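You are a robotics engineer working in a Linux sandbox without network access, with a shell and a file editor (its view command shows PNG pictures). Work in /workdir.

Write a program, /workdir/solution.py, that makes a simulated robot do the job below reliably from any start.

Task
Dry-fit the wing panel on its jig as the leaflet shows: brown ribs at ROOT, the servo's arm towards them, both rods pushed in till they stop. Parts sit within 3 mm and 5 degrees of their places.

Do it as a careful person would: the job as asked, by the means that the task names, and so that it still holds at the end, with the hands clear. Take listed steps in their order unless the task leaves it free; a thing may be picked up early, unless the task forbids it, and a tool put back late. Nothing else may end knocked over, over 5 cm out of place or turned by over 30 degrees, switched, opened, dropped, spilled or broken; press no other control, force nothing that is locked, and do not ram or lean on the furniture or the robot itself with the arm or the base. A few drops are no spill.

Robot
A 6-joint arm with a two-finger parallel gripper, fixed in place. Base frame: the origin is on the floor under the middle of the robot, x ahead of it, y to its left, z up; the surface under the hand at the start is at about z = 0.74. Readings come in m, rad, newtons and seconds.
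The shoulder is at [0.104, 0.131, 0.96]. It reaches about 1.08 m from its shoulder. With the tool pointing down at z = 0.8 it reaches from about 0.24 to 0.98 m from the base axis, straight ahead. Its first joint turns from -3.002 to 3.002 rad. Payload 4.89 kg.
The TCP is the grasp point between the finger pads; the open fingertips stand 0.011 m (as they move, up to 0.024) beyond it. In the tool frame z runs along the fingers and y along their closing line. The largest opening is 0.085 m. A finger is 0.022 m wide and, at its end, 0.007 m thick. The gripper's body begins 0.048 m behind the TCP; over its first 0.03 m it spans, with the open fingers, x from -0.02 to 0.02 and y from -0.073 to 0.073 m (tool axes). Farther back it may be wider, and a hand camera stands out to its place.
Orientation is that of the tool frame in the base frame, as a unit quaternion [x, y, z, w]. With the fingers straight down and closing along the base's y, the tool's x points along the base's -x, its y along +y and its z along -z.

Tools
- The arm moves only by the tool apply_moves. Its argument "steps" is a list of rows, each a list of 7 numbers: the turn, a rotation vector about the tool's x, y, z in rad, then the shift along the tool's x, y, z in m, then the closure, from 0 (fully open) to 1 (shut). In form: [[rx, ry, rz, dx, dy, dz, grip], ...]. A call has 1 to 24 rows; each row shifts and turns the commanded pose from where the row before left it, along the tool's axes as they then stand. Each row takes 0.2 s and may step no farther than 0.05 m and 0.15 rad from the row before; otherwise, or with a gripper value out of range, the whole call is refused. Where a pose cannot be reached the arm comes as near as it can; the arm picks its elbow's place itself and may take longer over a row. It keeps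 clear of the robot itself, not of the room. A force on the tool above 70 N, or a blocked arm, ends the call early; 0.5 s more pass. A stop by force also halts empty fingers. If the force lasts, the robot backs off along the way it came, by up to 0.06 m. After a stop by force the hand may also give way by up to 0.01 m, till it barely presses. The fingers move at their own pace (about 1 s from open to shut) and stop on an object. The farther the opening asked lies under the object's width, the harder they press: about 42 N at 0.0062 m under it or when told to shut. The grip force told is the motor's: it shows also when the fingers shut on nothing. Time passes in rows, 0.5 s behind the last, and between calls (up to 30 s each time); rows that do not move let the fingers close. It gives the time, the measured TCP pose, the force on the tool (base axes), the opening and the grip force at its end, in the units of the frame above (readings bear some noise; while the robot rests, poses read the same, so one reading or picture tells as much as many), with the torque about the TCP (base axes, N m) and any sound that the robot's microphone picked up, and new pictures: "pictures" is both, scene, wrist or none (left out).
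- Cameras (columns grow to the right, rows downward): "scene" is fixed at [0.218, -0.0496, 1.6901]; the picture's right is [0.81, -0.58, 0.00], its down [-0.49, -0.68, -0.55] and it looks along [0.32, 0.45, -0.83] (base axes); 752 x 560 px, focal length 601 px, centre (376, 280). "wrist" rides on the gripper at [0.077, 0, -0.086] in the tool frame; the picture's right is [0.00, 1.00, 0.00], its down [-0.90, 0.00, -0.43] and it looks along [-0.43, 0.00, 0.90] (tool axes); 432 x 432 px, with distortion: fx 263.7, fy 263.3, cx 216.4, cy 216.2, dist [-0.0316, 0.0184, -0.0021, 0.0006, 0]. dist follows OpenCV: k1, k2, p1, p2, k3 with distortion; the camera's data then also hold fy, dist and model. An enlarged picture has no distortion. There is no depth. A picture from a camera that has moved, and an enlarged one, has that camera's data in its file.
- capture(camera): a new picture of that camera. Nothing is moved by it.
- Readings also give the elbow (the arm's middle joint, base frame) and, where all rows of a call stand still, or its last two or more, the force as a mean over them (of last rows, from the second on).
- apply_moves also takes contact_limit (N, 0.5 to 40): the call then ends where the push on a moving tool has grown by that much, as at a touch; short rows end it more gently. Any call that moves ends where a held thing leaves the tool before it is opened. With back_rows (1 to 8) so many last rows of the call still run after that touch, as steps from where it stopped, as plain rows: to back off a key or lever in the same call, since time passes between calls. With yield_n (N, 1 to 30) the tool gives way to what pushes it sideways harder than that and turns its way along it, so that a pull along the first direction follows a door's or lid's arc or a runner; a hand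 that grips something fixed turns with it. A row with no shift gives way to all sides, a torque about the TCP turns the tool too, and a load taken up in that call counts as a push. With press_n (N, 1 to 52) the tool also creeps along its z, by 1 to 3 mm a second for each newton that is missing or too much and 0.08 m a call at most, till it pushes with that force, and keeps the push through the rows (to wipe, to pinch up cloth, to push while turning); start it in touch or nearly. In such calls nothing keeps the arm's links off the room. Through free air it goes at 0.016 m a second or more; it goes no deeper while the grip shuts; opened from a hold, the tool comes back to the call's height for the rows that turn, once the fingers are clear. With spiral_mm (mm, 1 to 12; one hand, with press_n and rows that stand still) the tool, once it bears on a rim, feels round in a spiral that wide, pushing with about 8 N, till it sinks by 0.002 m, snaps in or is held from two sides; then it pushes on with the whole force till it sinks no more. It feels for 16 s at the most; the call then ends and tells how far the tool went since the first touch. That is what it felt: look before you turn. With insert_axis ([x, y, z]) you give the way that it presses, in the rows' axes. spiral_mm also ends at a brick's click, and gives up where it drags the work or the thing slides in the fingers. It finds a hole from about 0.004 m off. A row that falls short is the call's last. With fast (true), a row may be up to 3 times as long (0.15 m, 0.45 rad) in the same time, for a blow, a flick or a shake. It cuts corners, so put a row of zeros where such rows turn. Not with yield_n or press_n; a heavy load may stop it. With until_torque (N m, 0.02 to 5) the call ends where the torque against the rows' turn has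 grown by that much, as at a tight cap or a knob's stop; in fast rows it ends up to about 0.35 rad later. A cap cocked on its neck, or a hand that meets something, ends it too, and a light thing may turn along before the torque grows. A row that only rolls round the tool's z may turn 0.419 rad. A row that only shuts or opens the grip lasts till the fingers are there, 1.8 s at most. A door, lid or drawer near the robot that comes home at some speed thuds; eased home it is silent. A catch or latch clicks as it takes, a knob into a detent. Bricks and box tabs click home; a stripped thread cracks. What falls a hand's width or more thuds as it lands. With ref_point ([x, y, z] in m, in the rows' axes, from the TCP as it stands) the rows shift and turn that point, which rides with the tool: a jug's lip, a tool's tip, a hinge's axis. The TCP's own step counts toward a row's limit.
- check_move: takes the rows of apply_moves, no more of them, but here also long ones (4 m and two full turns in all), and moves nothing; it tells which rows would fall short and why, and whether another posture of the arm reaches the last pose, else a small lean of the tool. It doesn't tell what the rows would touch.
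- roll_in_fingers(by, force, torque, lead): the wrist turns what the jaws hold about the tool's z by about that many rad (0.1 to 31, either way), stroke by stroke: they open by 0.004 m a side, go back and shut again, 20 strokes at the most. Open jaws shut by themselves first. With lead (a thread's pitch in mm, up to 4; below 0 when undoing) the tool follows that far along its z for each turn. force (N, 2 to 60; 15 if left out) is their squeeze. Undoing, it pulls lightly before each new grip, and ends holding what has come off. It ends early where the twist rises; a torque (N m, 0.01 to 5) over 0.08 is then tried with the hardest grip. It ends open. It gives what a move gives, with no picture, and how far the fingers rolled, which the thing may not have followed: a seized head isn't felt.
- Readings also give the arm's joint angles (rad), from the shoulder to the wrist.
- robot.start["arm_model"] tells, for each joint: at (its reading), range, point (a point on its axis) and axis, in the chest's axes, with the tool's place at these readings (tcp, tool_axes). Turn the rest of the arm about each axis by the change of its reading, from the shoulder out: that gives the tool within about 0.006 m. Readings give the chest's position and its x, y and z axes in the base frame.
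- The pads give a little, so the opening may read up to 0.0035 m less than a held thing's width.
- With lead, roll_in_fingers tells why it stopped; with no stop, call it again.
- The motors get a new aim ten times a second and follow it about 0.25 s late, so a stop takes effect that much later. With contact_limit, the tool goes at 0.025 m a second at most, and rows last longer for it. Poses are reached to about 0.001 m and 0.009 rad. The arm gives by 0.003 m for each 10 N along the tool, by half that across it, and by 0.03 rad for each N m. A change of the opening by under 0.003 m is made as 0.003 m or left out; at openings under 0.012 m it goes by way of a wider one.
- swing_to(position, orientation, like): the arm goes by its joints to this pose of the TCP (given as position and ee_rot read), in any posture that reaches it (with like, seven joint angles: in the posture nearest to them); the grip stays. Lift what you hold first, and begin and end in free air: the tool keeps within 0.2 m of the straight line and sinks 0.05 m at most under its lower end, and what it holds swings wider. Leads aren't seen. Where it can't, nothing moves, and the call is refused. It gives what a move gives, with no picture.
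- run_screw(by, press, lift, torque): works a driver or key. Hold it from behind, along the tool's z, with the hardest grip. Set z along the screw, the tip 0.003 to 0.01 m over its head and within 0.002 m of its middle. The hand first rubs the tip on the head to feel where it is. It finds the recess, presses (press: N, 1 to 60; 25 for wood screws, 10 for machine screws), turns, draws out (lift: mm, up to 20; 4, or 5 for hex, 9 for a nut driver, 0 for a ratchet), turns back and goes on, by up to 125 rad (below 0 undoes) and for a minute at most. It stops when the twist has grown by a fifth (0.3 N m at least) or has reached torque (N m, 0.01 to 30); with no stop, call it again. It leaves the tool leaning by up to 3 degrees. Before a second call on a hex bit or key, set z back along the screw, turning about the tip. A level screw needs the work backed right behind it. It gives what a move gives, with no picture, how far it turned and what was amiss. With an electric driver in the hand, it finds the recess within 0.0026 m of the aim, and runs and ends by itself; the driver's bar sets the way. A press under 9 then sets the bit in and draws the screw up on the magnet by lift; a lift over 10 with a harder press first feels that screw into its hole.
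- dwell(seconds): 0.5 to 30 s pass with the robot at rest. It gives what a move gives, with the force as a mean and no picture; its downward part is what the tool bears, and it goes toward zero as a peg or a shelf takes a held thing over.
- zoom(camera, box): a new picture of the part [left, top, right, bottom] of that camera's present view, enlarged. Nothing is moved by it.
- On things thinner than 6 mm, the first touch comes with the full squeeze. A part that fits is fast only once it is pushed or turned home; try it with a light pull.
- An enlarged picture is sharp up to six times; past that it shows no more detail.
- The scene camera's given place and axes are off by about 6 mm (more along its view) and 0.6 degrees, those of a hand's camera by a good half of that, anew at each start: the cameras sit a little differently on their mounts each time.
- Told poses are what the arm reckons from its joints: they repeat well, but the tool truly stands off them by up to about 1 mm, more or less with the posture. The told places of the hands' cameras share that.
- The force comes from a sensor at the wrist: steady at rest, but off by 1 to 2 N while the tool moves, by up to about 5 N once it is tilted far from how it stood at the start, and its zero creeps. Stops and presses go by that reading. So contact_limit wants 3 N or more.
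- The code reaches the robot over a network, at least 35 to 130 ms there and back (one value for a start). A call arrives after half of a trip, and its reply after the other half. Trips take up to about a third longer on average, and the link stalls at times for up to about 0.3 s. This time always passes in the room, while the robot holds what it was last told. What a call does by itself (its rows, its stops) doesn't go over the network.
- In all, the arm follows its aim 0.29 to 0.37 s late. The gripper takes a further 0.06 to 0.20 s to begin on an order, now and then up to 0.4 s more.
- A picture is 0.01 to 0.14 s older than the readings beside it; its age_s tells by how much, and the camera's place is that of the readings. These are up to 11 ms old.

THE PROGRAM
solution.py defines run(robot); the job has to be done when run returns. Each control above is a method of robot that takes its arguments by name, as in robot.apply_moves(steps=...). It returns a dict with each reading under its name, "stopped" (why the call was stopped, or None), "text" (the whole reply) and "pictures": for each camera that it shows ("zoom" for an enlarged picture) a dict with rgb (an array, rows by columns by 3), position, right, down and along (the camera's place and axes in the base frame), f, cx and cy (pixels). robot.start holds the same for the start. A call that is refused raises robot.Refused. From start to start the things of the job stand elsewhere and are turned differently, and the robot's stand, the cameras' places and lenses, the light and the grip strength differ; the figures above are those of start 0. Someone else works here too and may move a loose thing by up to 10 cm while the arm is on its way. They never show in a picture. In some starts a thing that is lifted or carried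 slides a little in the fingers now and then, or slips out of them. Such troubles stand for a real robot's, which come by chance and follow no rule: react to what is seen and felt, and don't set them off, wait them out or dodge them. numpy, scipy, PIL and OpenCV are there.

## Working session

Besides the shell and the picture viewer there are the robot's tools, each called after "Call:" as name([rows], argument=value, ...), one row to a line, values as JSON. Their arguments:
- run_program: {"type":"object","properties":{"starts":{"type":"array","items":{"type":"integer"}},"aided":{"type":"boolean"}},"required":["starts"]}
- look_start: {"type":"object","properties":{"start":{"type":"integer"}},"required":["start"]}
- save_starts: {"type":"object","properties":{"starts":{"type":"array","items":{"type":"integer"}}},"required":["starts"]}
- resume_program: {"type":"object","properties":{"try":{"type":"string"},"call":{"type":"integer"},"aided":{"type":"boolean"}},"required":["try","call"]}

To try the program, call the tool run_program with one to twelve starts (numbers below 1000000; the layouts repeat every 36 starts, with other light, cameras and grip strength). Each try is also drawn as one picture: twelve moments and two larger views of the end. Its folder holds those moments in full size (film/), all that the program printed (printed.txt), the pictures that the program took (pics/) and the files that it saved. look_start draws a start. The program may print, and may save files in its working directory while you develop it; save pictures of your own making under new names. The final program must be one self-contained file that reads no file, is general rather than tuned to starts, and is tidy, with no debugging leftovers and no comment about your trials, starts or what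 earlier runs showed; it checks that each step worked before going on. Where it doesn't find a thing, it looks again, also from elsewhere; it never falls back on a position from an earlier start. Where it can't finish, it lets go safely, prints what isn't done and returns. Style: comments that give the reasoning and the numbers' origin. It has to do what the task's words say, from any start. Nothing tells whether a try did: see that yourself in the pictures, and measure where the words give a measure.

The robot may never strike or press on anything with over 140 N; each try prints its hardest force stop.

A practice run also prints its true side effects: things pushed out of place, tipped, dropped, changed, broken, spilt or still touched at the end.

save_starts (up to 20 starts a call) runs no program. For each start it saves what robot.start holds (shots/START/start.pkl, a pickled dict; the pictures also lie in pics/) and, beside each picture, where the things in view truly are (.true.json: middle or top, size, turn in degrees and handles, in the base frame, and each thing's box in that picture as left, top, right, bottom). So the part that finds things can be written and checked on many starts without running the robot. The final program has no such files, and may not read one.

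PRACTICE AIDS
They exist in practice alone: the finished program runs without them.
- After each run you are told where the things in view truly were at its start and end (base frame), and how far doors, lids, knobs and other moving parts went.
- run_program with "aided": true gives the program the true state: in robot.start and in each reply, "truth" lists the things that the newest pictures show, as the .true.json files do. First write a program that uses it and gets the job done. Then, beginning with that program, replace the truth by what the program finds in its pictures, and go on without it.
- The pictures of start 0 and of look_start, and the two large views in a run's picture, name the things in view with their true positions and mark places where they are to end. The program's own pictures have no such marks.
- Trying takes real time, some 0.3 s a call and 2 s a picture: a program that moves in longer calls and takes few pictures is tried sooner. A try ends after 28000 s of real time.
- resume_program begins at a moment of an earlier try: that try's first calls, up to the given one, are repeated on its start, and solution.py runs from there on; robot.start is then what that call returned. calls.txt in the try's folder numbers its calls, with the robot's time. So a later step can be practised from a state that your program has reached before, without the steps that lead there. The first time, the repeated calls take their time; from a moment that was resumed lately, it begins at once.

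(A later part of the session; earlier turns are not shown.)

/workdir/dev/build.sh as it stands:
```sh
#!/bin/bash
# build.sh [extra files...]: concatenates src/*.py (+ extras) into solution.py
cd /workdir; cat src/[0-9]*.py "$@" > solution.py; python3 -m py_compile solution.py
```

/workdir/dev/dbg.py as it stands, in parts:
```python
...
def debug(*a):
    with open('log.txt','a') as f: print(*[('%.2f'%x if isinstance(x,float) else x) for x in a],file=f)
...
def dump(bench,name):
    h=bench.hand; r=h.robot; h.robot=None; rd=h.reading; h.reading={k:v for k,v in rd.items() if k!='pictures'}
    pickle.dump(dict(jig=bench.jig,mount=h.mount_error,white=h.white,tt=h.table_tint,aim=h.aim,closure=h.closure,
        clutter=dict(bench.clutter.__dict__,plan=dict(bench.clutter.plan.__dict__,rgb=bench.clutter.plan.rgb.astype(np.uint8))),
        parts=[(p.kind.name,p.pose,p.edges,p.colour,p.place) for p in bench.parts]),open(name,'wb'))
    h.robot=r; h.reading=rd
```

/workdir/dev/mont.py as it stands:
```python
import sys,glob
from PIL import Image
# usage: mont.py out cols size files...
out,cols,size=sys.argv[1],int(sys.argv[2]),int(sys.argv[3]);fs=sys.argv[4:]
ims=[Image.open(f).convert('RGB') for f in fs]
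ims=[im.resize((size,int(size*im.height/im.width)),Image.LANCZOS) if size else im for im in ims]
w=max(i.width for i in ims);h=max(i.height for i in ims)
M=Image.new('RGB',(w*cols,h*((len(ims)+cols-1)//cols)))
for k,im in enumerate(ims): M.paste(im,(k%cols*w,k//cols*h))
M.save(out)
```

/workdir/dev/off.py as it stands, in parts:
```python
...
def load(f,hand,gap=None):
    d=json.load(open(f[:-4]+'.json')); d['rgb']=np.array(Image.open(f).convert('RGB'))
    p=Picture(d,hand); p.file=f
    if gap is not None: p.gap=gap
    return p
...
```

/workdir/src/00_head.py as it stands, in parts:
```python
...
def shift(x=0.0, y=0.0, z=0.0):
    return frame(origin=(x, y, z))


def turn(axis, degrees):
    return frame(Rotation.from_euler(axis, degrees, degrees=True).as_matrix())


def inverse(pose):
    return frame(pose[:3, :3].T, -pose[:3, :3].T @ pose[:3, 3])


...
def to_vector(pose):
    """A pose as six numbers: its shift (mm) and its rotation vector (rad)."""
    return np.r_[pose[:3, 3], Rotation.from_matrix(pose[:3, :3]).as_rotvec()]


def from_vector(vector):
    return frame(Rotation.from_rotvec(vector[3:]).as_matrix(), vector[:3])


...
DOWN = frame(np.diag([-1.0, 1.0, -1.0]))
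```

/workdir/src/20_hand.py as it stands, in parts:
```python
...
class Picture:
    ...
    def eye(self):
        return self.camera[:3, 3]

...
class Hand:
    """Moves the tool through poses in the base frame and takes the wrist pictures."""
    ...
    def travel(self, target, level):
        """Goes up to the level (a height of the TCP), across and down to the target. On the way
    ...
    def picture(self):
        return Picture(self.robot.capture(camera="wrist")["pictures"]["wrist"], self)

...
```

```bash
cd /workdir; sed -n '/=====/,$p' runs/015_start43/log.txt | cut -c1-200; grep FOUND runs/015_start43/log.txt | cut -c1-90
```

```text
===== slotted spar 55 62.61
match slotted spar 0.57/0.86
match slotted spar 0.57/0.86
plan [ 0.    0.   27.88  0.    0.    0.  ] 0.36 16.03
match slotted spar 0.63/0.81
hover [-0.05 -0.19  0.    0.06 -0.    0.01]
grip None 4.20 4.03 39.30 [0.  0.4 0.9] [ 0.72 -0.22 -0.56]
match slotted spar 0.47/0.38
held [-0.02 -0.13  0.01  0.03  0.01  0.11]
jig here [ 0.12  0.05 -0.    0.01 -0.   -0.01] 0.84 miss [-0.72  0.14 -0.02] [0.97 0.17 0.56]
match slotted spar 0.48/0.38
held [-0.02  0.04 -0.01 -0.01 -0.01 -0.03]
jig here [ 0.22  0.03 -0.12  0.01 -0.01 -0.  ] 0.85 miss [ 0.4  -0.28  0.18] [0.82 0.31 0.73]
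match slotted spar 0.48/0.39
held [ 0.01  0.01 -0.    0.   -0.01  0.02]
jig here [ 0.27 -0.17 -0.25  0.01 -0.   -0.  ] 0.87 miss [-0.24  0.14 -0.19] [0.26 0.17 0.76]
match slotted spar 0.45/0.39
held [ 0.02 -0.02  0.01  0.    0.01  0.02]
jig here [ 0.4  -0.16 -0.03  0.01 -0.01 -0.  ] 0.88 miss [-0.09  0.24 -0.03] [0.13 0.26 0.5 ]
down stopped in row 14: the force on the tool [-0.3  0.3  1.6] [-0.03, -0.06, -0.01]
===== slotted spar 81 105.41
match slotted spar 0.57/0.94
match slotted spar 0.57/0.94
plan [  0.     0.    27.88   0.     0.   179.07] 0.42 16.03
match slotted spar 0.66/0.88
hover [ 0.06  0.2   0.01 -0.02  0.   -0.04]
grip None 4.20 4.03 39.80 [-0.3  0.7  1.1] [-0.14 -0.21 -0.81]
match slotted spar 0.48/0.50
held [-0.04  0.06 -0.01 -0.02  0.01  0.07]
jig here [ 0.18 -0.22  0.17  0.   -0.    0.  ] 0.81 miss [-0.19  0.49  0.65] [0.39 0.5  0.9 ]
match slotted spar 0.48/0.52
held [-0.   -0.01 -0.01 -0.    0.01  0.01]
jig here [ 0.07 -0.14  0.14  0.01  0.    0.  ] 0.87 miss [0.22 0.01 0.27] [0.62 0.05 1.1 ]
match slotted spar 0.47/0.51
held [-0.02  0.02 -0.   -0.01  0.    0.02]
jig here [ 0.18 -0.2   0.22  0.    0.    0.01] 0.80 miss [-0.29 -0.5   0.25] [0.53 0.51 0.26]
match slotted spar 0.48/0.51
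held [-0.02 -0.03 -0.    0.    0.   -0.02]
jig here [ 0.08 -0.14  0.04  0.01  0.   -0.  ] 0.86 miss [0.28 0.04 0.18] [0.5  0.05 0.27]
match slotted spar 0.48/0.51
held [-0.01 -0.02 -0.    0.   -0.   -0.02]
jig here [ 0.06 -0.19  0.11  0.01  0.   -0.  ] 0.85 miss [ 0.28  0.03 -0.27] [0.66 0.04 0.42]
match slotted spar 0.47/0.50
held [ 0.    0.1   0.01 -0.02 -0.01  0.08]
jig here [ 0.08 -0.21  0.06  0.01  0.    0.  ] 0.87 miss [-0.67  0.13 -0.22] [0.75 0.14 0.33]
match slotted spar 0.48/0.52
held [ 0.01 -0.05 -0.01  0.01  0.01 -0.05]
jig here [-0.04 -0.1   0.09  0.01  0.01  0.  ] 0.88 miss [ 0.17 -0.56 -0.23] [0.21 0.57 0.41]
match slotted spar 0.41/0.51
held [ 0.01  0.01  0.   -0.   -0.    0.02]
jig here [ 0.24 -0.23  0.05  0.   -0.    0.  ] 0.82 miss [ 0.09 -0.02  0.03] [0.27 0.08 1.14]
down stopped in row 14: the force on the tool [-0.1  0.7  1.1] [-0.07, -0.05, 0.01]
===== leading edge strip 115 150.45
match leading edge strip 0.50/0.94 0.19/0.93
match leading edge strip 0.50/0.94
plan [ 0.   -0.   25.51  0.    0.    0.  ] 2.72 26.03
match leading edge strip 0.49/0.84
hover [-0.17 -0.46 -0.23 -0.38  0.01 -0.  ]
grip stopped in row 18: the force on the tool changed by as much as was asked; the commanded pose now lies on the row's line, as far along as the tool got 14.10 14.03 42.70 [-0.3  1.   0.2] [0.19 0.09
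match leading edge strip 0.33/0.92
held [ 0.03 -0.02 -0.01 -0.01  0.01  0.02]
jig here [ 0.01  0.45 -0.13 -0.   -0.   -0.  ] 0.76 miss [ 0.06 -1.02  0.25] [1.01 1.07 0.48]
match leading edge strip 0.33/0.92
held [-0.04 -0.02 -0.01 -0.01  0.02  0.02]
jig here [ 0.    0.44 -0.14 -0.   -0.   -0.  ] 0.80 miss [-0.33  0.15  0.14] [1.38 0.21 0.3 ]
match leading edge strip 0.33/0.91
held [-0.04 -0.   -0.   -0.02  0.01  0.  ]
jig here [ 0.    0.37 -0.02  0.   -0.   -0.  ] 0.85 miss [-0.42  0.18  0.38] [0.6  0.2  0.77]
match leading edge strip 0.33/0.92
held [-0.03  0.02 -0.   -0.02  0.    0.01]
jig here [ 0.    0.43 -0.07 -0.   -0.   -0.  ] 0.80 miss [ 0.3  -0.24 -0.48] [0.55 0.27 0.92]
match leading edge strip 0.33/0.92
held [ 0.03 -0.02 -0.02  0.    0.01 -0.  ]
jig here [ 0.03  0.54 -0.1  -0.   -0.   -0.  ] 0.78 miss [0.48 0.19 0.15] [0.69 0.22 0.58]
match leading edge strip 0.33/0.91
held [-0.   -0.01 -0.   -0.02  0.01  0.02]
jig here [ 0.04  0.49 -0.12 -0.   -0.   -0.  ] 0.83 miss [ 0.41  0.15 -0.04] [0.47 0.17 0.51]
match leading edge strip 0.32/0.92
held [-0.   -0.01  0.   -0.01 -0.   -0.02]
jig here [ 0.    0.44 -0.08 -0.   -0.   -0.  ] 0.89 miss [ 0.15 -0.17  0.4 ] [0.2  0.19 0.74]
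down stopped in row 13: the force on the tool [-0.1  0.9  0.6] [-0.1, -0.02, 0.02]
===== trailing edge strip 149 180.56
match trailing edge strip 0.56/0.97 0.29/0.96
match trailing edge strip 0.56/0.97
plan [  0.    -0.    26.01   0.     0.   179.07] 1.99 25.03
match trailing edge strip 0.64/0.91
hover [ 0.03  0.1  -0.13  0.1  -0.03 -0.04]
grip None 12.90 13.03 43.10 [-0.8 -1.   0.5] [0.33 0.33 1.02]
match trailing edge strip 0.32/0.55
held [-0.14  0.03 -0.03 -0.02  0.01  0.03]
jig here [ 0.09  0.39  0.07 -0.    0.   -0.01] 0.52 miss [-0.64 -0.98 -0.47] [2.1  1.05 0.77]
match trailing edge strip 0.33/0.55
held [-0.08  0.01 -0.03 -0.02  0.01  0.01]
jig here [-0.    0.17  0.01 -0.    0.    0.  ] 0.73 miss [0.1  0.02 0.58] [1.01 0.09 1.34]
match trailing edge strip 0.32/0.56
held [-0.    0.   -0.03 -0.01  0.01 -0.  ]
jig here [-0.   0.3 -0.  -0.   0.   0. ] 0.66 miss [ 0.07  0.04 -0.11] [0.85 0.1  0.77]
match trailing edge strip 0.33/0.57
held [ 0.   -0.01 -0.03 -0.01  0.01  0.  ]
jig here [-0.    0.34 -0.06 -0.   -0.    0.  ] 0.67 miss [-0.44 -0.18 -0.1 ] [0.67 0.23 1.15]
match trailing edge strip 0.33/0.55
held [-0.01 -0.   -0.03 -0.01  0.01  0.01]
jig here [-0.    0.13  0.1   0.    0.    0.  ] 0.69 miss [0.37 0.71 0.01] [0.65 0.72 0.05]
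match trailing edge strip 0.33/0.55
held [-0.02 -0.   -0.03 -0.01  0.01 -0.  ]
jig here [-0.    0.17  0.05 -0.    0.    0.  ] 0.69 miss [ 0.29 -0.5  -0.06] [0.83 0.56 0.87]
match trailing edge strip 0.33/0.58
held [ 0.01 -0.   -0.03 -0.01  0.01 -0.  ]
jig here [-0.    0.23  0.   -0.    0.    0.  ] 0.61 miss [-0.48 -0.14  0.27] [0.88 0.19 1.04]
match trailing edge strip 0.34/0.54
held [ 0.05  0.02 -0.02 -0.01  0.01  0.  ]
jig here [-0.    0.38 -0.08 -0.    0.    0.  ] 0.70 miss [0.07 0.38 0.77] [0.3  0.41 1.42]
down stopped in row 12: the force on the tool [-0.4  0.4  2. ] [-0.14, -0.14, -0.03]
===== servo tray 184 211.78
match servo tray 0.50/0.97
match servo tray 0.50/0.97
plan [ 0.    0.   21.22  0.    0.    0.  ] 0.21 43.03
match servo tray 0.46/0.98
hover [-0.1  -0.03  0.04 -0.08 -0.01  0.  ]
grip None 30.80 31.03 42.80 [-0.8  0.8  1.2] [-0.11  0.49 -0.17]
match servo tray 0.31/0.76
held [ 0.1  -0.04 -0.06  0.02  0.05 -0.02]
jig here [ 0.    0.13  0.09  0.01 -0.   -0.  ] 0.85 miss [ 0.63 -0.65 -0.17] [0.67 0.74 0.2 ]
match servo tray 0.31/0.75
held [ 0.02 -0.02 -0.07  0.01  0.03 -0.01]
jig here [ 0.    0.31  0.13  0.01 -0.   -0.  ] 0.86 miss [-0.06  0.09  0.26] [0.14 0.22 0.5 ]
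match servo tray 0.28/0.77
held [ 0.01 -0.02 -0.02  0.01 -0.   -0.01]
jig here [ 0.    0.15  0.03  0.01 -0.   -0.  ] 0.89 miss [ 0.09  0.04 -0.24] [0.17 0.2  0.35]
down None [-1.3  0.1  3.8] [-0.08, -0.17, -0.02]
===== servo 206 230.99
match servo 0.25/0.74 0.18/0.14 0.26/0.02 0.17/0.05
match servo 0.26/0.67
plan [  0.     0.    29.75   0.     0.   179.07] 3.26 42.03
match servo 0.00/0.01
hover [ 0. -0. -0. -0. -0. -0.]
TROUBLE the servo has been moved
FOUND top spar [642.39 -25.27 754.73] 0.13 0.78 0.9599751
FOUND top spar [642.14 -56.45 754.59] 0.21 0.75 0.9428848
FOUND pale rib [566.9  765.85 760.86] 0.08 0.73 0.9619771
FOUND trailing edge strip [642.35   5.78 757.59] -179.85 0.62 0.98420507
FOUND pale rib [566.65 649.51 760.98] 0.20 0.59 0.9661017
FOUND slotted spar [580.76 119.36 755.47] 2.21 0.59 0.9317512
FOUND brown rib [566.4  707.34 759.87] 0.19 0.56 0.9652578
FOUND leading edge strip [642.22  36.71 759.63] 0.14 0.53 0.97237444
FOUND brown rib [566.68 591.4  760.67] 0.14 0.54 0.9355366
FOUND pale rib [566.79 736.49 760.81] 0.10 0.53 0.94242275
FOUND pale rib [566.58 678.29 761.08] 0.16 0.55 0.8809281
FOUND slotted spar [ 587.52 -110.11  747.  ] 167.94 0.53 0.9247335
FOUND servo tray [736.55 399.63 758.22] 0.20 0.49 0.9768563
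FOUND tip plate [566.38 620.   764.81] 0.23 0.63 0.75059336
FOUND pale rib [566.89 562.39 761.38] 0.16 0.51 0.8723669
FOUND steel rod [749.67 226.16 765.89] 91.56 0.37 0.91974694
FOUND black rod [562.49 570.47 761.52] 0.07 0.29 0.75904334
FOUND servo [702.98 591.09 752.84] 110.19 0.30 0.73731077
```

```bash
cd /workdir; sed -n '/=====/,$p' runs/015_start44/log.txt | cut -c1-200 | tail -8; tail -5 runs/015_start44/moves.txt | cut -c1-200; ls runs/015_start44/film; python3 dev/mont.py /tmp/m.png 2 750 runs/015_start44/film/11*.png runs/015_start44/plan.png
```

```text
held [-0.06 -0.14  0.02 -0.06  0.02  0.05]
jig here [-0.34 -0.07 -0.09 -0.    0.01 -0.01] 0.91 miss [-0.15  0.28 -0.07] [0.21 0.28 0.1 ]
match slotted spar 0.45/0.38
held [-0.03 -0.04  0.02 -0.06  0.02 -0.07]
jig here [-0.26  0.1  -0.31  0.    0.01 -0.  ] 0.91 miss [0.1  0.11 0.42] [0.32 0.15 1.25]
down stopped in row 14: the force on the tool [ 0.3 -0.3  0.6] [-0.06, 0.0, 0.04]
===== slotted spar 81 107.33
TROUBLE the arm was stopped on its way (stopped in row 20: the force on the tool passed its limit at 78 N (the readings are from after the stop); the commanded pose is now the measured one)
78 apply_moves 14 {'contact_limit': 4} t=101.1 [543.4 330.4 785.8] gap 4.1 F [ 0.3 -0.3  0.6] T [-0.06  0.    0.04] stopped in row 14: the force on the tool changed by as much as was asked; the comman
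80 apply_moves 2 {} t=102.6 [543.4 330.3 785.9] gap 12.8 F [ 0.  -0.3 -0.2] T [0.05 0.   0.03] 
81 apply_moves 6 {} t=104.6 [543.5 330.3 825.5] gap 12.8 F [-0.1 -0.4 -0.8] T [ 0.05 -0.03 -0.01] 
82 apply_moves 2 {} t=106.7 [543.5 330.3 825.4] gap 85.2 F [-0.1 -0.3 -0.8] T [ 0.04 -0.02 -0.01] 
83 apply_moves 24 {} t=112.1 [853.9 179.5 869. ] gap 84.8 F [-4.6 -2.2  3.1] T [ 0.22 -0.08  0.07] stopped in row 20: the force on the tool passed its limit at 78 N (the readings are from after the st
00_0s.png
01_6s.png
02_13s.png
03_28s.png
04_39s.png
05_45s.png
06_72s.png
07_78s.png
08_90s.png
09_101s.png
10_107s.png
11_112s.png
```

View /tmp/m.png

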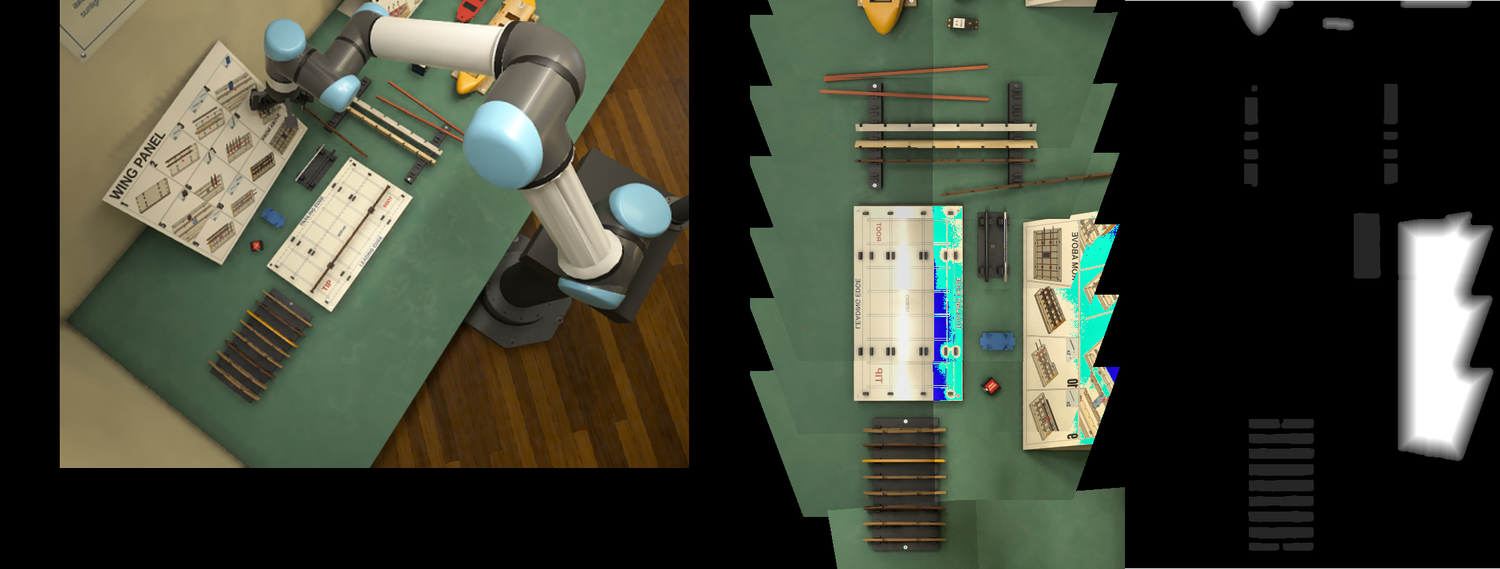

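```bash
cd /workdir; cat > dev/t_noise.py <<'E'
def run(robot):
    h=Hand(robot); r=robot
    base=shift(575,330,850)@turn('z',0)@DOWN
    h.travel(base,900)
    def go(rows,**k):
        h.reading=r.apply_moves(steps=[list(map(float,x))+[0.] for x in rows],**k)
    P0=h.pose
    def rel(): return to_vector(inverse(P0)@h.pose)*[1,1,1,1e3,1e3,1e3]
    Z=[0]*6
    def dz(d,n): return [[0,0,0,0,0,d/1000]]*n
    for rep in range(4):
        for tag,rows,k in (('down5x1.6',dz(1.6,5)+[Z],{}),('down',dz(1.6,5)+[Z],{}),('rest',[Z,Z],{}),('up',dz(-8,2)+[Z],{})):
            go(rows,**k); debug(tag,rel())
    for rep in range(3):
        for tag,rows,k in (('cl down',dz(1,8)+[Z],dict(contact_limit=4)),('cl down',dz(1,8)+[Z],dict(contact_limit=4)),('up',dz(-8,2)+[Z],{})):
            go(rows,**k); debug(tag,rel())
    for i in range(8):
        go([[0,0,0,0.00025,0,0],Z]); debug('x+.25',rel())
    for i in range(8):
        go([[0,0,0,0,0.00025,-0.005],[0,0,0,0,0,0.005],Z]); debug('y+.25 updown',rel())
    for i in range(6):
        go([[0,0,0.002,0,0,-0.005],[0,0,0,0,0,0.005],Z]); debug('rz+2 updown',rel())
E
dev/build.sh dev/dbg.py dev/t_noise.py
```

```text
(no output)
```

Call:
run_program(starts=[43])

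```text
start 43: the program ran to its end; ended at 75 s after 48 calls; force stops 0; side effects: none; picture: runs/016_start43/film.png
truly, at the start (base frame, m): tip plate middle [0.569, 0.622, 0.766], turned -90.0 degrees; pale rib middle [0.569, 0.767, 0.762], turned -90.0 degrees; pale rib middle [0.569, 0.738, 0.762], turned -90.0 degrees; pale rib middle [0.569, 0.68, 0.762], turned -90.0 degrees; pale rib middle [0.569, 0.651, 0.762], turned -90.0 degrees; pale rib middle [0.569, 0.564, 0.762], turned -90.0 degrees; root rib middle [0.569, 0.709, 0.762], turned -90.0 degrees; root rib middle [0.569, 0.593, 0.762], turned -90.0 degrees; slotted spar middle [0.583, 0.119, 0.756], turned 2.0 degrees; slotted spar middle [0.589, -0.111, 0.747], turned -12.0 degrees; leading edge strip middle [0.644, 0.036, 0.76], turned 0.0 degrees; trailing edge strip middle [0.644, 0.005, 0.758], turned 0.0 degrees; top spar middle [0.644, -0.026, 0.755], turned 0.0 degrees; top spar middle [0.644, -0.057, 0.755], turned 0.0 degrees; wing joiner rod middle [0.717, 0.225, 0.764], turned -90.0 degrees; locating rod middle [0.751, 0.225, 0.763], turned -90.0 degrees
truly, at the end (base frame, m): slotted spar middle [0.583, 0.119, 0.756], turned 2.0 degrees; slotted spar middle [0.589, -0.111, 0.747], turned -12.0 degrees; leading edge strip middle [0.644, 0.036, 0.76], turned 0.0 degrees; trailing edge strip middle [0.644, 0.005, 0.758], turned 0.0 degrees; top spar middle [0.644, -0.026, 0.755], turned 0.0 degrees; top spar middle [0.644, -0.057, 0.755], turned 0.0 degrees; wing joiner rod middle [0.717, 0.225, 0.764], turned -90.0 degrees; locating rod middle [0.751, 0.225, 0.763], turned -90.0 degrees; servo mount middle [0.739, 0.4, 0.758], turned -90.0 degrees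; wing leaflet middle [0.888, 0.39, 0.873], turned -90.0 degrees
```

```bash
cd /workdir; cat runs/016_start43/log.txt
```

```text
down5x1.6 [0.4  0.32 8.   0.   0.   0.  ]
down [ 0.2   0.23 16.    0.    0.    0.  ]
rest [ 0.2   0.33 15.9   0.    0.    0.  ]
up [ 0.6 -0.2 -0.2  0.   0.   0. ]
down5x1.6 [0.4  0.22 8.2  0.   0.   0.  ]
down [ 0.4   0.43 15.7   0.    0.    0.  ]
rest [ 0.4   0.43 15.6   0.    0.    0.  ]
up [ 0.7  0.1 -0.3  0.   0.   0. ]
down5x1.6 [0.7  0.32 8.2  0.   0.   0.  ]
down [ 0.5   0.43 16.    0.    0.    0.  ]
rest [ 0.5   0.43 15.9   0.    0.    0.  ]
up [ 1.   0.3 -0.   0.   0.   0. ]
down5x1.6 [0.9  0.52 7.9  0.   0.   0.  ]
down [ 0.8   0.43 15.7   0.    0.    0.  ]
rest [ 0.8   0.43 15.6   0.    0.    0.  ]
up [0.6 0.7 0.3 0.  0.  0. ]
cl down [0.7  0.62 7.8  0.   0.   0.  ]
cl down [ 0.6   0.33 15.9   0.    0.    0.  ]
up [0.8 0.2 0.1 0.  0.  0. ]
cl down [0.8  0.42 7.8  0.   0.   0.  ]
cl down [ 0.4   0.73 16.4   0.    0.    0.  ]
up [0.8 0.2 0.1 0.  0.  0. ]
cl down [0.6  0.32 8.   0.   0.   0.  ]
cl down [ 0.4   0.53 15.9   0.    0.    0.  ]
up [ 0.9 -0.1  0.3  0.   0.   0. ]
x+.25 [0.9 0.  0.4 0.  0.  0. ]
x+.25 [0.9 0.  0.3 0.  0.  0. ]
x+.25 [0.9 0.  0.4 0.  0.  0. ]
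x+.25 [0.9 0.  0.3 0.  0.  0. ]
x+.25 [0.9 0.  0.3 0.  0.  0. ]
x+.25 [0.9 0.  0.3 0.  0.  0. ]
x+.25 [1.9 0.6 0.4 0.  0.  0. ]
x+.25 [1.9 0.6 0.5 0.  0.  0. ]
y+.25 updown [2.2 0.4 0.1 0.  0.  0. ]
y+.25 updown [ 2.5  0.6 -0.2  0.   0.   0. ]
y+.25 updown [2.4  0.71 0.3  0.   0.   0.  ]
y+.25 updown [ 2.4  0.7 -0.2  0.   0.   0. ]
y+.25 updown [2.4  0.71 0.3  0.   0.   0.  ]
y+.25 updown [ 2.5  1.  -0.2  0.   0.   0. ]
y+.25 updown [1.9 1.7 0.4 0.  0.  0. ]
y+.25 updown [ 1.8  1.7 -0.1  0.   0.   0. ]
rz+2 updown [1.8 1.7 0.5 0.  0.  0. ]
rz+2 updown [ 1.8   1.8  -0.1  -0.    0.01 10.  ]
rz+2 updown [ 1.7   1.8   0.5  -0.    0.01 10.  ]
rz+2 updown [ 1.7   1.8  -0.3  -0.    0.01 10.  ]
rz+2 updown [ 1.7   1.8   0.2  -0.    0.01 10.  ]
rz+2 updown [ 1.7   1.5   0.2  -0.    0.01 10.  ]
```

```bash
cd /workdir; cat > dev/t_noise.py <<'E'
def run(robot):
    h=Hand(robot); r=robot
    base=shift(575,330,850)@turn('z',0)@DOWN
    h.travel(base,900)
    out=[]; cmd=[np.eye(4)]
    def go(tag,rows,**k):
        h.reading=r.apply_moves(steps=[list(map(float,x))+[0.] for x in rows],**k)
        for x in rows: cmd[0]=cmd[0]@from_vector(np.r_[1000*np.array(x[3:]),x[:3]])
        out.append((tag,cmd[0].copy(),h.picture().hand,{k:v for k,v in h.reading.items() if k!='pictures'}))
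    Z=[0]*6
    def dz(d,n): return [[0,0,0,0,0,d/1000]]*n
    go('rest',[Z])
    for rep in range(3):
        go('down',dz(1.6,5)+[Z]); go('up',dz(-8,1)+[Z])
    for i in range(8): go('y+.25',[[0,0,0,0,0.00025,0],Z])
    for i in range(8): go('y+.25 updown',[[0,0,0,0,0.00025,-0.005],[0,0,0,0,0,0.005],Z])
    for i in range(6): go('rz+2 updown',[[0,0,0.002,0,0,-0.005],[0,0,0,0,0,0.005],Z])
    for i in range(6): go('rx+2 updown',[[0.002,0,0,0,0,-0.005],[0,0,0,0,0,0.005],Z])
    for i in range(5): go('big',[[0.03,0.03,0.03,0.01,0.01,-0.01],Z,Z,[-0.03,-0.03,-0.03,-0.0094,-0.0106,0.01],Z])
    for i in range(5): go('xy',[[0,0,0,0.004,0.004,0],Z,Z,[0,0,0,-0.004,-0.004,0],Z])
    pickle.dump((out,r.start['arm_model']),open('n.pkl','wb'))
E
dev/build.sh dev/dbg.py dev/t_noise.py
```

```text
(no output)
```

Call:
run_program(starts=[43])

```text
start 43: the program ran to its end; ended at 69 s after 91 calls; force stops 0; side effects: none; picture: runs/017_start43/film.png
truly, at the start (base frame, m): tip plate middle [0.569, 0.622, 0.766], turned -90.0 degrees; pale rib middle [0.569, 0.767, 0.762], turned -90.0 degrees; pale rib middle [0.569, 0.738, 0.762], turned -90.0 degrees; pale rib middle [0.569, 0.68, 0.762], turned -90.0 degrees; pale rib middle [0.569, 0.651, 0.762], turned -90.0 degrees; pale rib middle [0.569, 0.564, 0.762], turned -90.0 degrees; root rib middle [0.569, 0.709, 0.762], turned -90.0 degrees; root rib middle [0.569, 0.593, 0.762], turned -90.0 degrees; slotted spar middle [0.583, 0.119, 0.756], turned 2.0 degrees; slotted spar middle [0.589, -0.111, 0.747], turned -12.0 degrees; leading edge strip middle [0.644, 0.036, 0.76], turned 0.0 degrees; trailing edge strip middle [0.644, 0.005, 0.758], turned 0.0 degrees; top spar middle [0.644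, -0.026, 0.755], turned 0.0 degrees; top spar middle [0.644, -0.057, 0.755], turned 0.0 degrees; wing joiner rod middle [0.717, 0.225, 0.764], turned -90.0 degrees; locating rod middle [0.751, 0.225, 0.763], turned -90.0 degrees
truly, at the end (base frame, m): slotted spar middle [0.583, 0.119, 0.756], turned 2.0 degrees; slotted spar middle [0.589, -0.111, 0.747], turned -12.0 degrees; leading edge strip middle [0.644, 0.036, 0.76], turned 0.0 degrees; trailing edge strip middle [0.644, 0.005, 0.758], turned 0.0 degrees; top spar middle [0.644, -0.026, 0.755], turned 0.0 degrees; top spar middle [0.644, -0.057, 0.755], turned 0.0 degrees; wing joiner rod middle [0.717, 0.225, 0.764], turned -90.0 degrees; locating rod middle [0.751, 0.225, 0.763], turned -90.0 degrees; servo mount middle [0.739, 0.4, 0.758], turned -90.0 degrees; wing leaflet middle [0.888, 0.39, 0.873], turned -90.0 degrees
```

```bash
cd /workdir; cat > /tmp/a.py <<'E'
import pickle,numpy as np,sys
exec(open('/workdir/src/00_head.py').read())
np.set_printoptions(precision=2,suppress=True,linewidth=200)
out,am=pickle.load(open('/workdir/runs/017_start43/n.pkl','rb'))
print(list(out[0][3].keys()))
P0=out[0][2]
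jk=[k for k in out[0][3] if 'joint' in k][0]
for tag,c,P,rd in out:
    print('%-13s'%tag,to_vector(c)*[1,1,1,1e3,1e3,1e3],'err',to_vector(inverse(P0@c)@P)*[1,1,1,1e3,1e3,1e3],np.round(1e3*(np.array(rd[jk])-out[0][3][jk])).astype(int))
E
python3 /tmp/a.py
```

```text
['stopped', 'text', 'time_s', 'position', 'ee_rot', 'force', 'mean force', 'wrist_torque', 'finger_gap', 'grip_force', 'joint angles', 'elbow', "joints allow a turn about the tool's z of", 'chest position', 'chest axes']
rest          [0. 0. 0. 0. 0. 0.] err [0. 0. 0. 0. 0. 0.] [0 0 0 0 0 0 0]
down          [0. 0. 8. 0. 0. 0.] err [-0.1   0.03  0.4  -0.05  0.05 -0.16] [ 0 14  0  7 19  0  0]
up            [0. 0. 0. 0. 0. 0.] err [-0.01  0.2   0.29  0.16 -0.13 -0.21] [0 2 0 2 0 0 0]
down          [0. 0. 8. 0. 0. 0.] err [ 0.19  0.15 -0.1  -0.26 -0.04 -0.21] [ 0 13  0  7 19  0  0]
up            [0. 0. 0. 0. 0. 0.] err [ 0.3   0.3   0.3   0.14 -0.04 -0.12] [0 0 0 2 2 0 0]
down          [0. 0. 8. 0. 0. 0.] err [-0.    0.26  0.7   0.04  0.05 -0.56] [ 0 14  0  9 21  0  0]
up            [0. 0. 0. 0. 0. 0.] err [ 0.19  0.32  0.59 -0.26 -0.13  0.  ] [0 0 0 2 2 0 0]
y+.25         [0.   0.25 0.   0.   0.   0.  ] err [ 0.19  0.07  0.59 -0.26 -0.13  0.  ] [0 0 0 2 2 0 0]
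y+.25         [0.  0.5 0.  0.  0.  0. ] err [ 0.19 -0.18  0.59 -0.26 -0.13  0.  ] [0 0 0 2 2 0 0]
y+.25         [0.   0.75 0.   0.   0.   0.  ] err [ 0.2  -0.43  0.6  -0.26 -0.04  0.  ] [0 0 0 2 2 0 0]
y+.25         [0. 1. 0. 0. 0. 0.] err [ 0.19 -0.68  0.59 -0.26 -0.13  0.05] [0 0 0 2 2 0 0]
y+.25         [0.   1.25 0.   0.   0.   0.  ] err [ 0.29 -0.06  0.69 -0.05 -0.04  0.26] [2 2 0 0 0 0 2]
y+.25         [0.  1.5 0.  0.  0.  0. ] err [ 0.29 -0.31  0.59 -0.16 -0.13  0.29] [2 2 0 0 2 0 2]
y+.25         [0.   1.75 0.   0.   0.   0.  ] err [ 0.29 -0.56  0.59 -0.16 -0.13  0.29] [2 2 0 0 2 0 2]
y+.25         [0. 2. 0. 0. 0. 0.] err [ 0.29 -0.81  0.59 -0.16 -0.13  0.29] [2 2 0 0 2 0 2]
y+.25 updown  [0.   2.25 0.   0.   0.   0.  ] err [ 0.31 -1.02  0.    0.11  0.09 -0.5 ] [2 2 0 0 0 0 2]
y+.25 updown  [0.  2.5 0.  0.  0.  0. ] err [ 0.3  -0.1  -0.2   0.16  0.07 -0.24] [ 4  2  0 -1 -2  0  4]
y+.25 updown  [0.   2.75 0.   0.   0.   0.  ] err [ 0.41 -0.34  0.51  0.04  0.18 -0.19] [ 4  4  0 -1  0  0  4]
y+.25 updown  [0. 3. 0. 0. 0. 0.] err [ 0.41 -0.48  0.21 -0.    0.18 -0.21] [ 4  2  0 -1 -2  0  4]
y+.25 updown  [0.   3.25 0.   0.   0.   0.  ] err [ 0.42 -0.74  0.52  0.04  0.31 -0.19] [ 4  4  0 -1  0  0  4]
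y+.25 updown  [0.  3.5 0.  0.  0.  0. ] err [ 0.41 -0.98  0.01 -0.    0.18 -0.21] [ 4  2  0 -1 -2  0  4]
y+.25 updown  [0.   3.75 0.   0.   0.   0.  ] err [ 0.42 -1.24  0.52  0.04  0.27 -0.19] [ 4  4  0 -1  0  0  4]
y+.25 updown  [0. 4. 0. 0. 0. 0.] err [ 0.21 -1.09  0.61  0.04  0.18 -0.14] [ 4  4  0 -3  0  0  6]
rz+2 updown   [0. 4. 0. 0. 0. 2.] err [ 0.21 -1.21  0.51  0.23  0.18 -2.1 ] [ 4  4  0 -3 -2  0  6]
rz+2 updown   [0. 4. 0. 0. 0. 4.] err [ 0.12 -0.89  0.12  0.41  0.32  4.45] [ 4  4  0 -3 -2  0 14]
rz+2 updown   [0. 4. 0. 0. 0. 6.] err [-0.07 -1.1   0.53  0.41  0.52  2.61] [ 4  6  0 -3 -2  0 14]
rz+2 updown   [0. 4. 0. 0. 0. 8.] err [-0.07 -1.    0.13  0.41  0.5   0.66] [ 4  4  0 -3 -2  0 14]
rz+2 updown   [ 0.  4.  0.  0.  0. 10.] err [-0.08 -0.88  0.12  0.41  0.41 -1.6 ] [ 5  4  0 -5 -2  0 14]
rz+2 updown   [ 0.  4.  0.  0.  0. 12.] err [-0.08 -0.88  0.43  0.41  0.45 -3.6 ] [ 5  4  0 -3 -2  0 14]
rx+2 updown   [ 0.    3.99 -0.    2.    0.01 12.  ] err [-0.07 -0.77  0.53 -1.59  0.5  -3.6 ] [ 5  4  0 -3 -2  0 14]
rx+2 updown   [ 0.    3.98 -0.    4.    0.02 12.  ] err [-0.07 -0.76  0.63 -3.59  0.49 -3.6 ] [ 5  4  0 -3 -2  0 14]
rx+2 updown   [ 0.    3.97 -0.    6.    0.04 12.  ] err [ 0.02 -0.75  0.33 -5.59  0.4  -3.6 ] [ 5  4  0 -5 -2  0 14]
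rx+2 updown   [ 0.    3.96 -0.    8.    0.05 12.  ] err [ 0.13 -0.61  0.46 -3.67 -4.29  2.05] [ 7  4  0 -1  3  5 21]
rx+2 updown   [ 0.    3.95 -0.   10.    0.06 12.  ] err [ 0.01 -0.61 -0.05 -5.69 -4.42  2.15] [ 7  4  0 -3  2  5 21]
rx+2 updown   [ 0.    3.94 -0.   12.    0.07 12.  ] err [ 0.02 -0.59  0.46 -7.69 -4.31  2.11] [ 7  4  0 -3  3  5 21]
big           [ 1.24  2.78 -0.07 12.    0.07 12.  ] err [ 0.31 -1.12  0.36 -5.2  -2.78  1.65] [ 5  0  0  2  0  7 20]
big           [ 2.48  1.63 -0.14 12.    0.07 12.  ] err [ 0.47 -0.79  0.31 -5.15 -2.93  3.26] [ 5 -3  0  6  3  7 21]
big           [ 3.72  0.47 -0.2  12.    0.07 12.  ] err [ 0.35 -0.73  0.17 -0.6  -0.42  3.36] [ 5 -5  0  7 -2 10 21]
big           [ 4.96 -0.69 -0.27 12.    0.07 12.  ] err [ 0.52 -1.08  0.   -2.26 -3.69 -1.13] [  4 -10   0  16   5  10  16]
big           [ 6.2  -1.84 -0.34 12.    0.07 12.  ] err [ 0.43 -1.21  0.29  0.24 -2.12  4.99] [  4 -12   0  20   3  12  21]
xy            [ 6.2  -1.84 -0.34 12.    0.07 12.  ] err [ 0.02 -1.01 -0.03  0.29 -2.23  4.99] [  4 -12   0  18   3  12  21]
xy            [ 6.2  -1.84 -0.34 12.    0.07 12.  ] err [ 0.52 -0.71  0.16  0.24 -2.32  4.99] [  5 -12   0  20   3  12  21]
xy            [ 6.2  -1.84 -0.34 12.    0.07 12.  ] err [ 0.62 -0.81  0.27  0.29 -2.32  4.99] [  5 -12   0  20   3  12  21]
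xy            [ 6.2  -1.84 -0.34 12.    0.07 12.  ] err [ 0.   -0.8   0.15  0.12 -2.45  5.02] [  4 -10   0  18   3  12  21]
xy            [ 6.2  -1.84 -0.34 12.    0.07 12.  ] err [-0.07 -0.92 -0.02  0.63 -2.19  4.66] [  4 -10   0  18   3  12  21]
```

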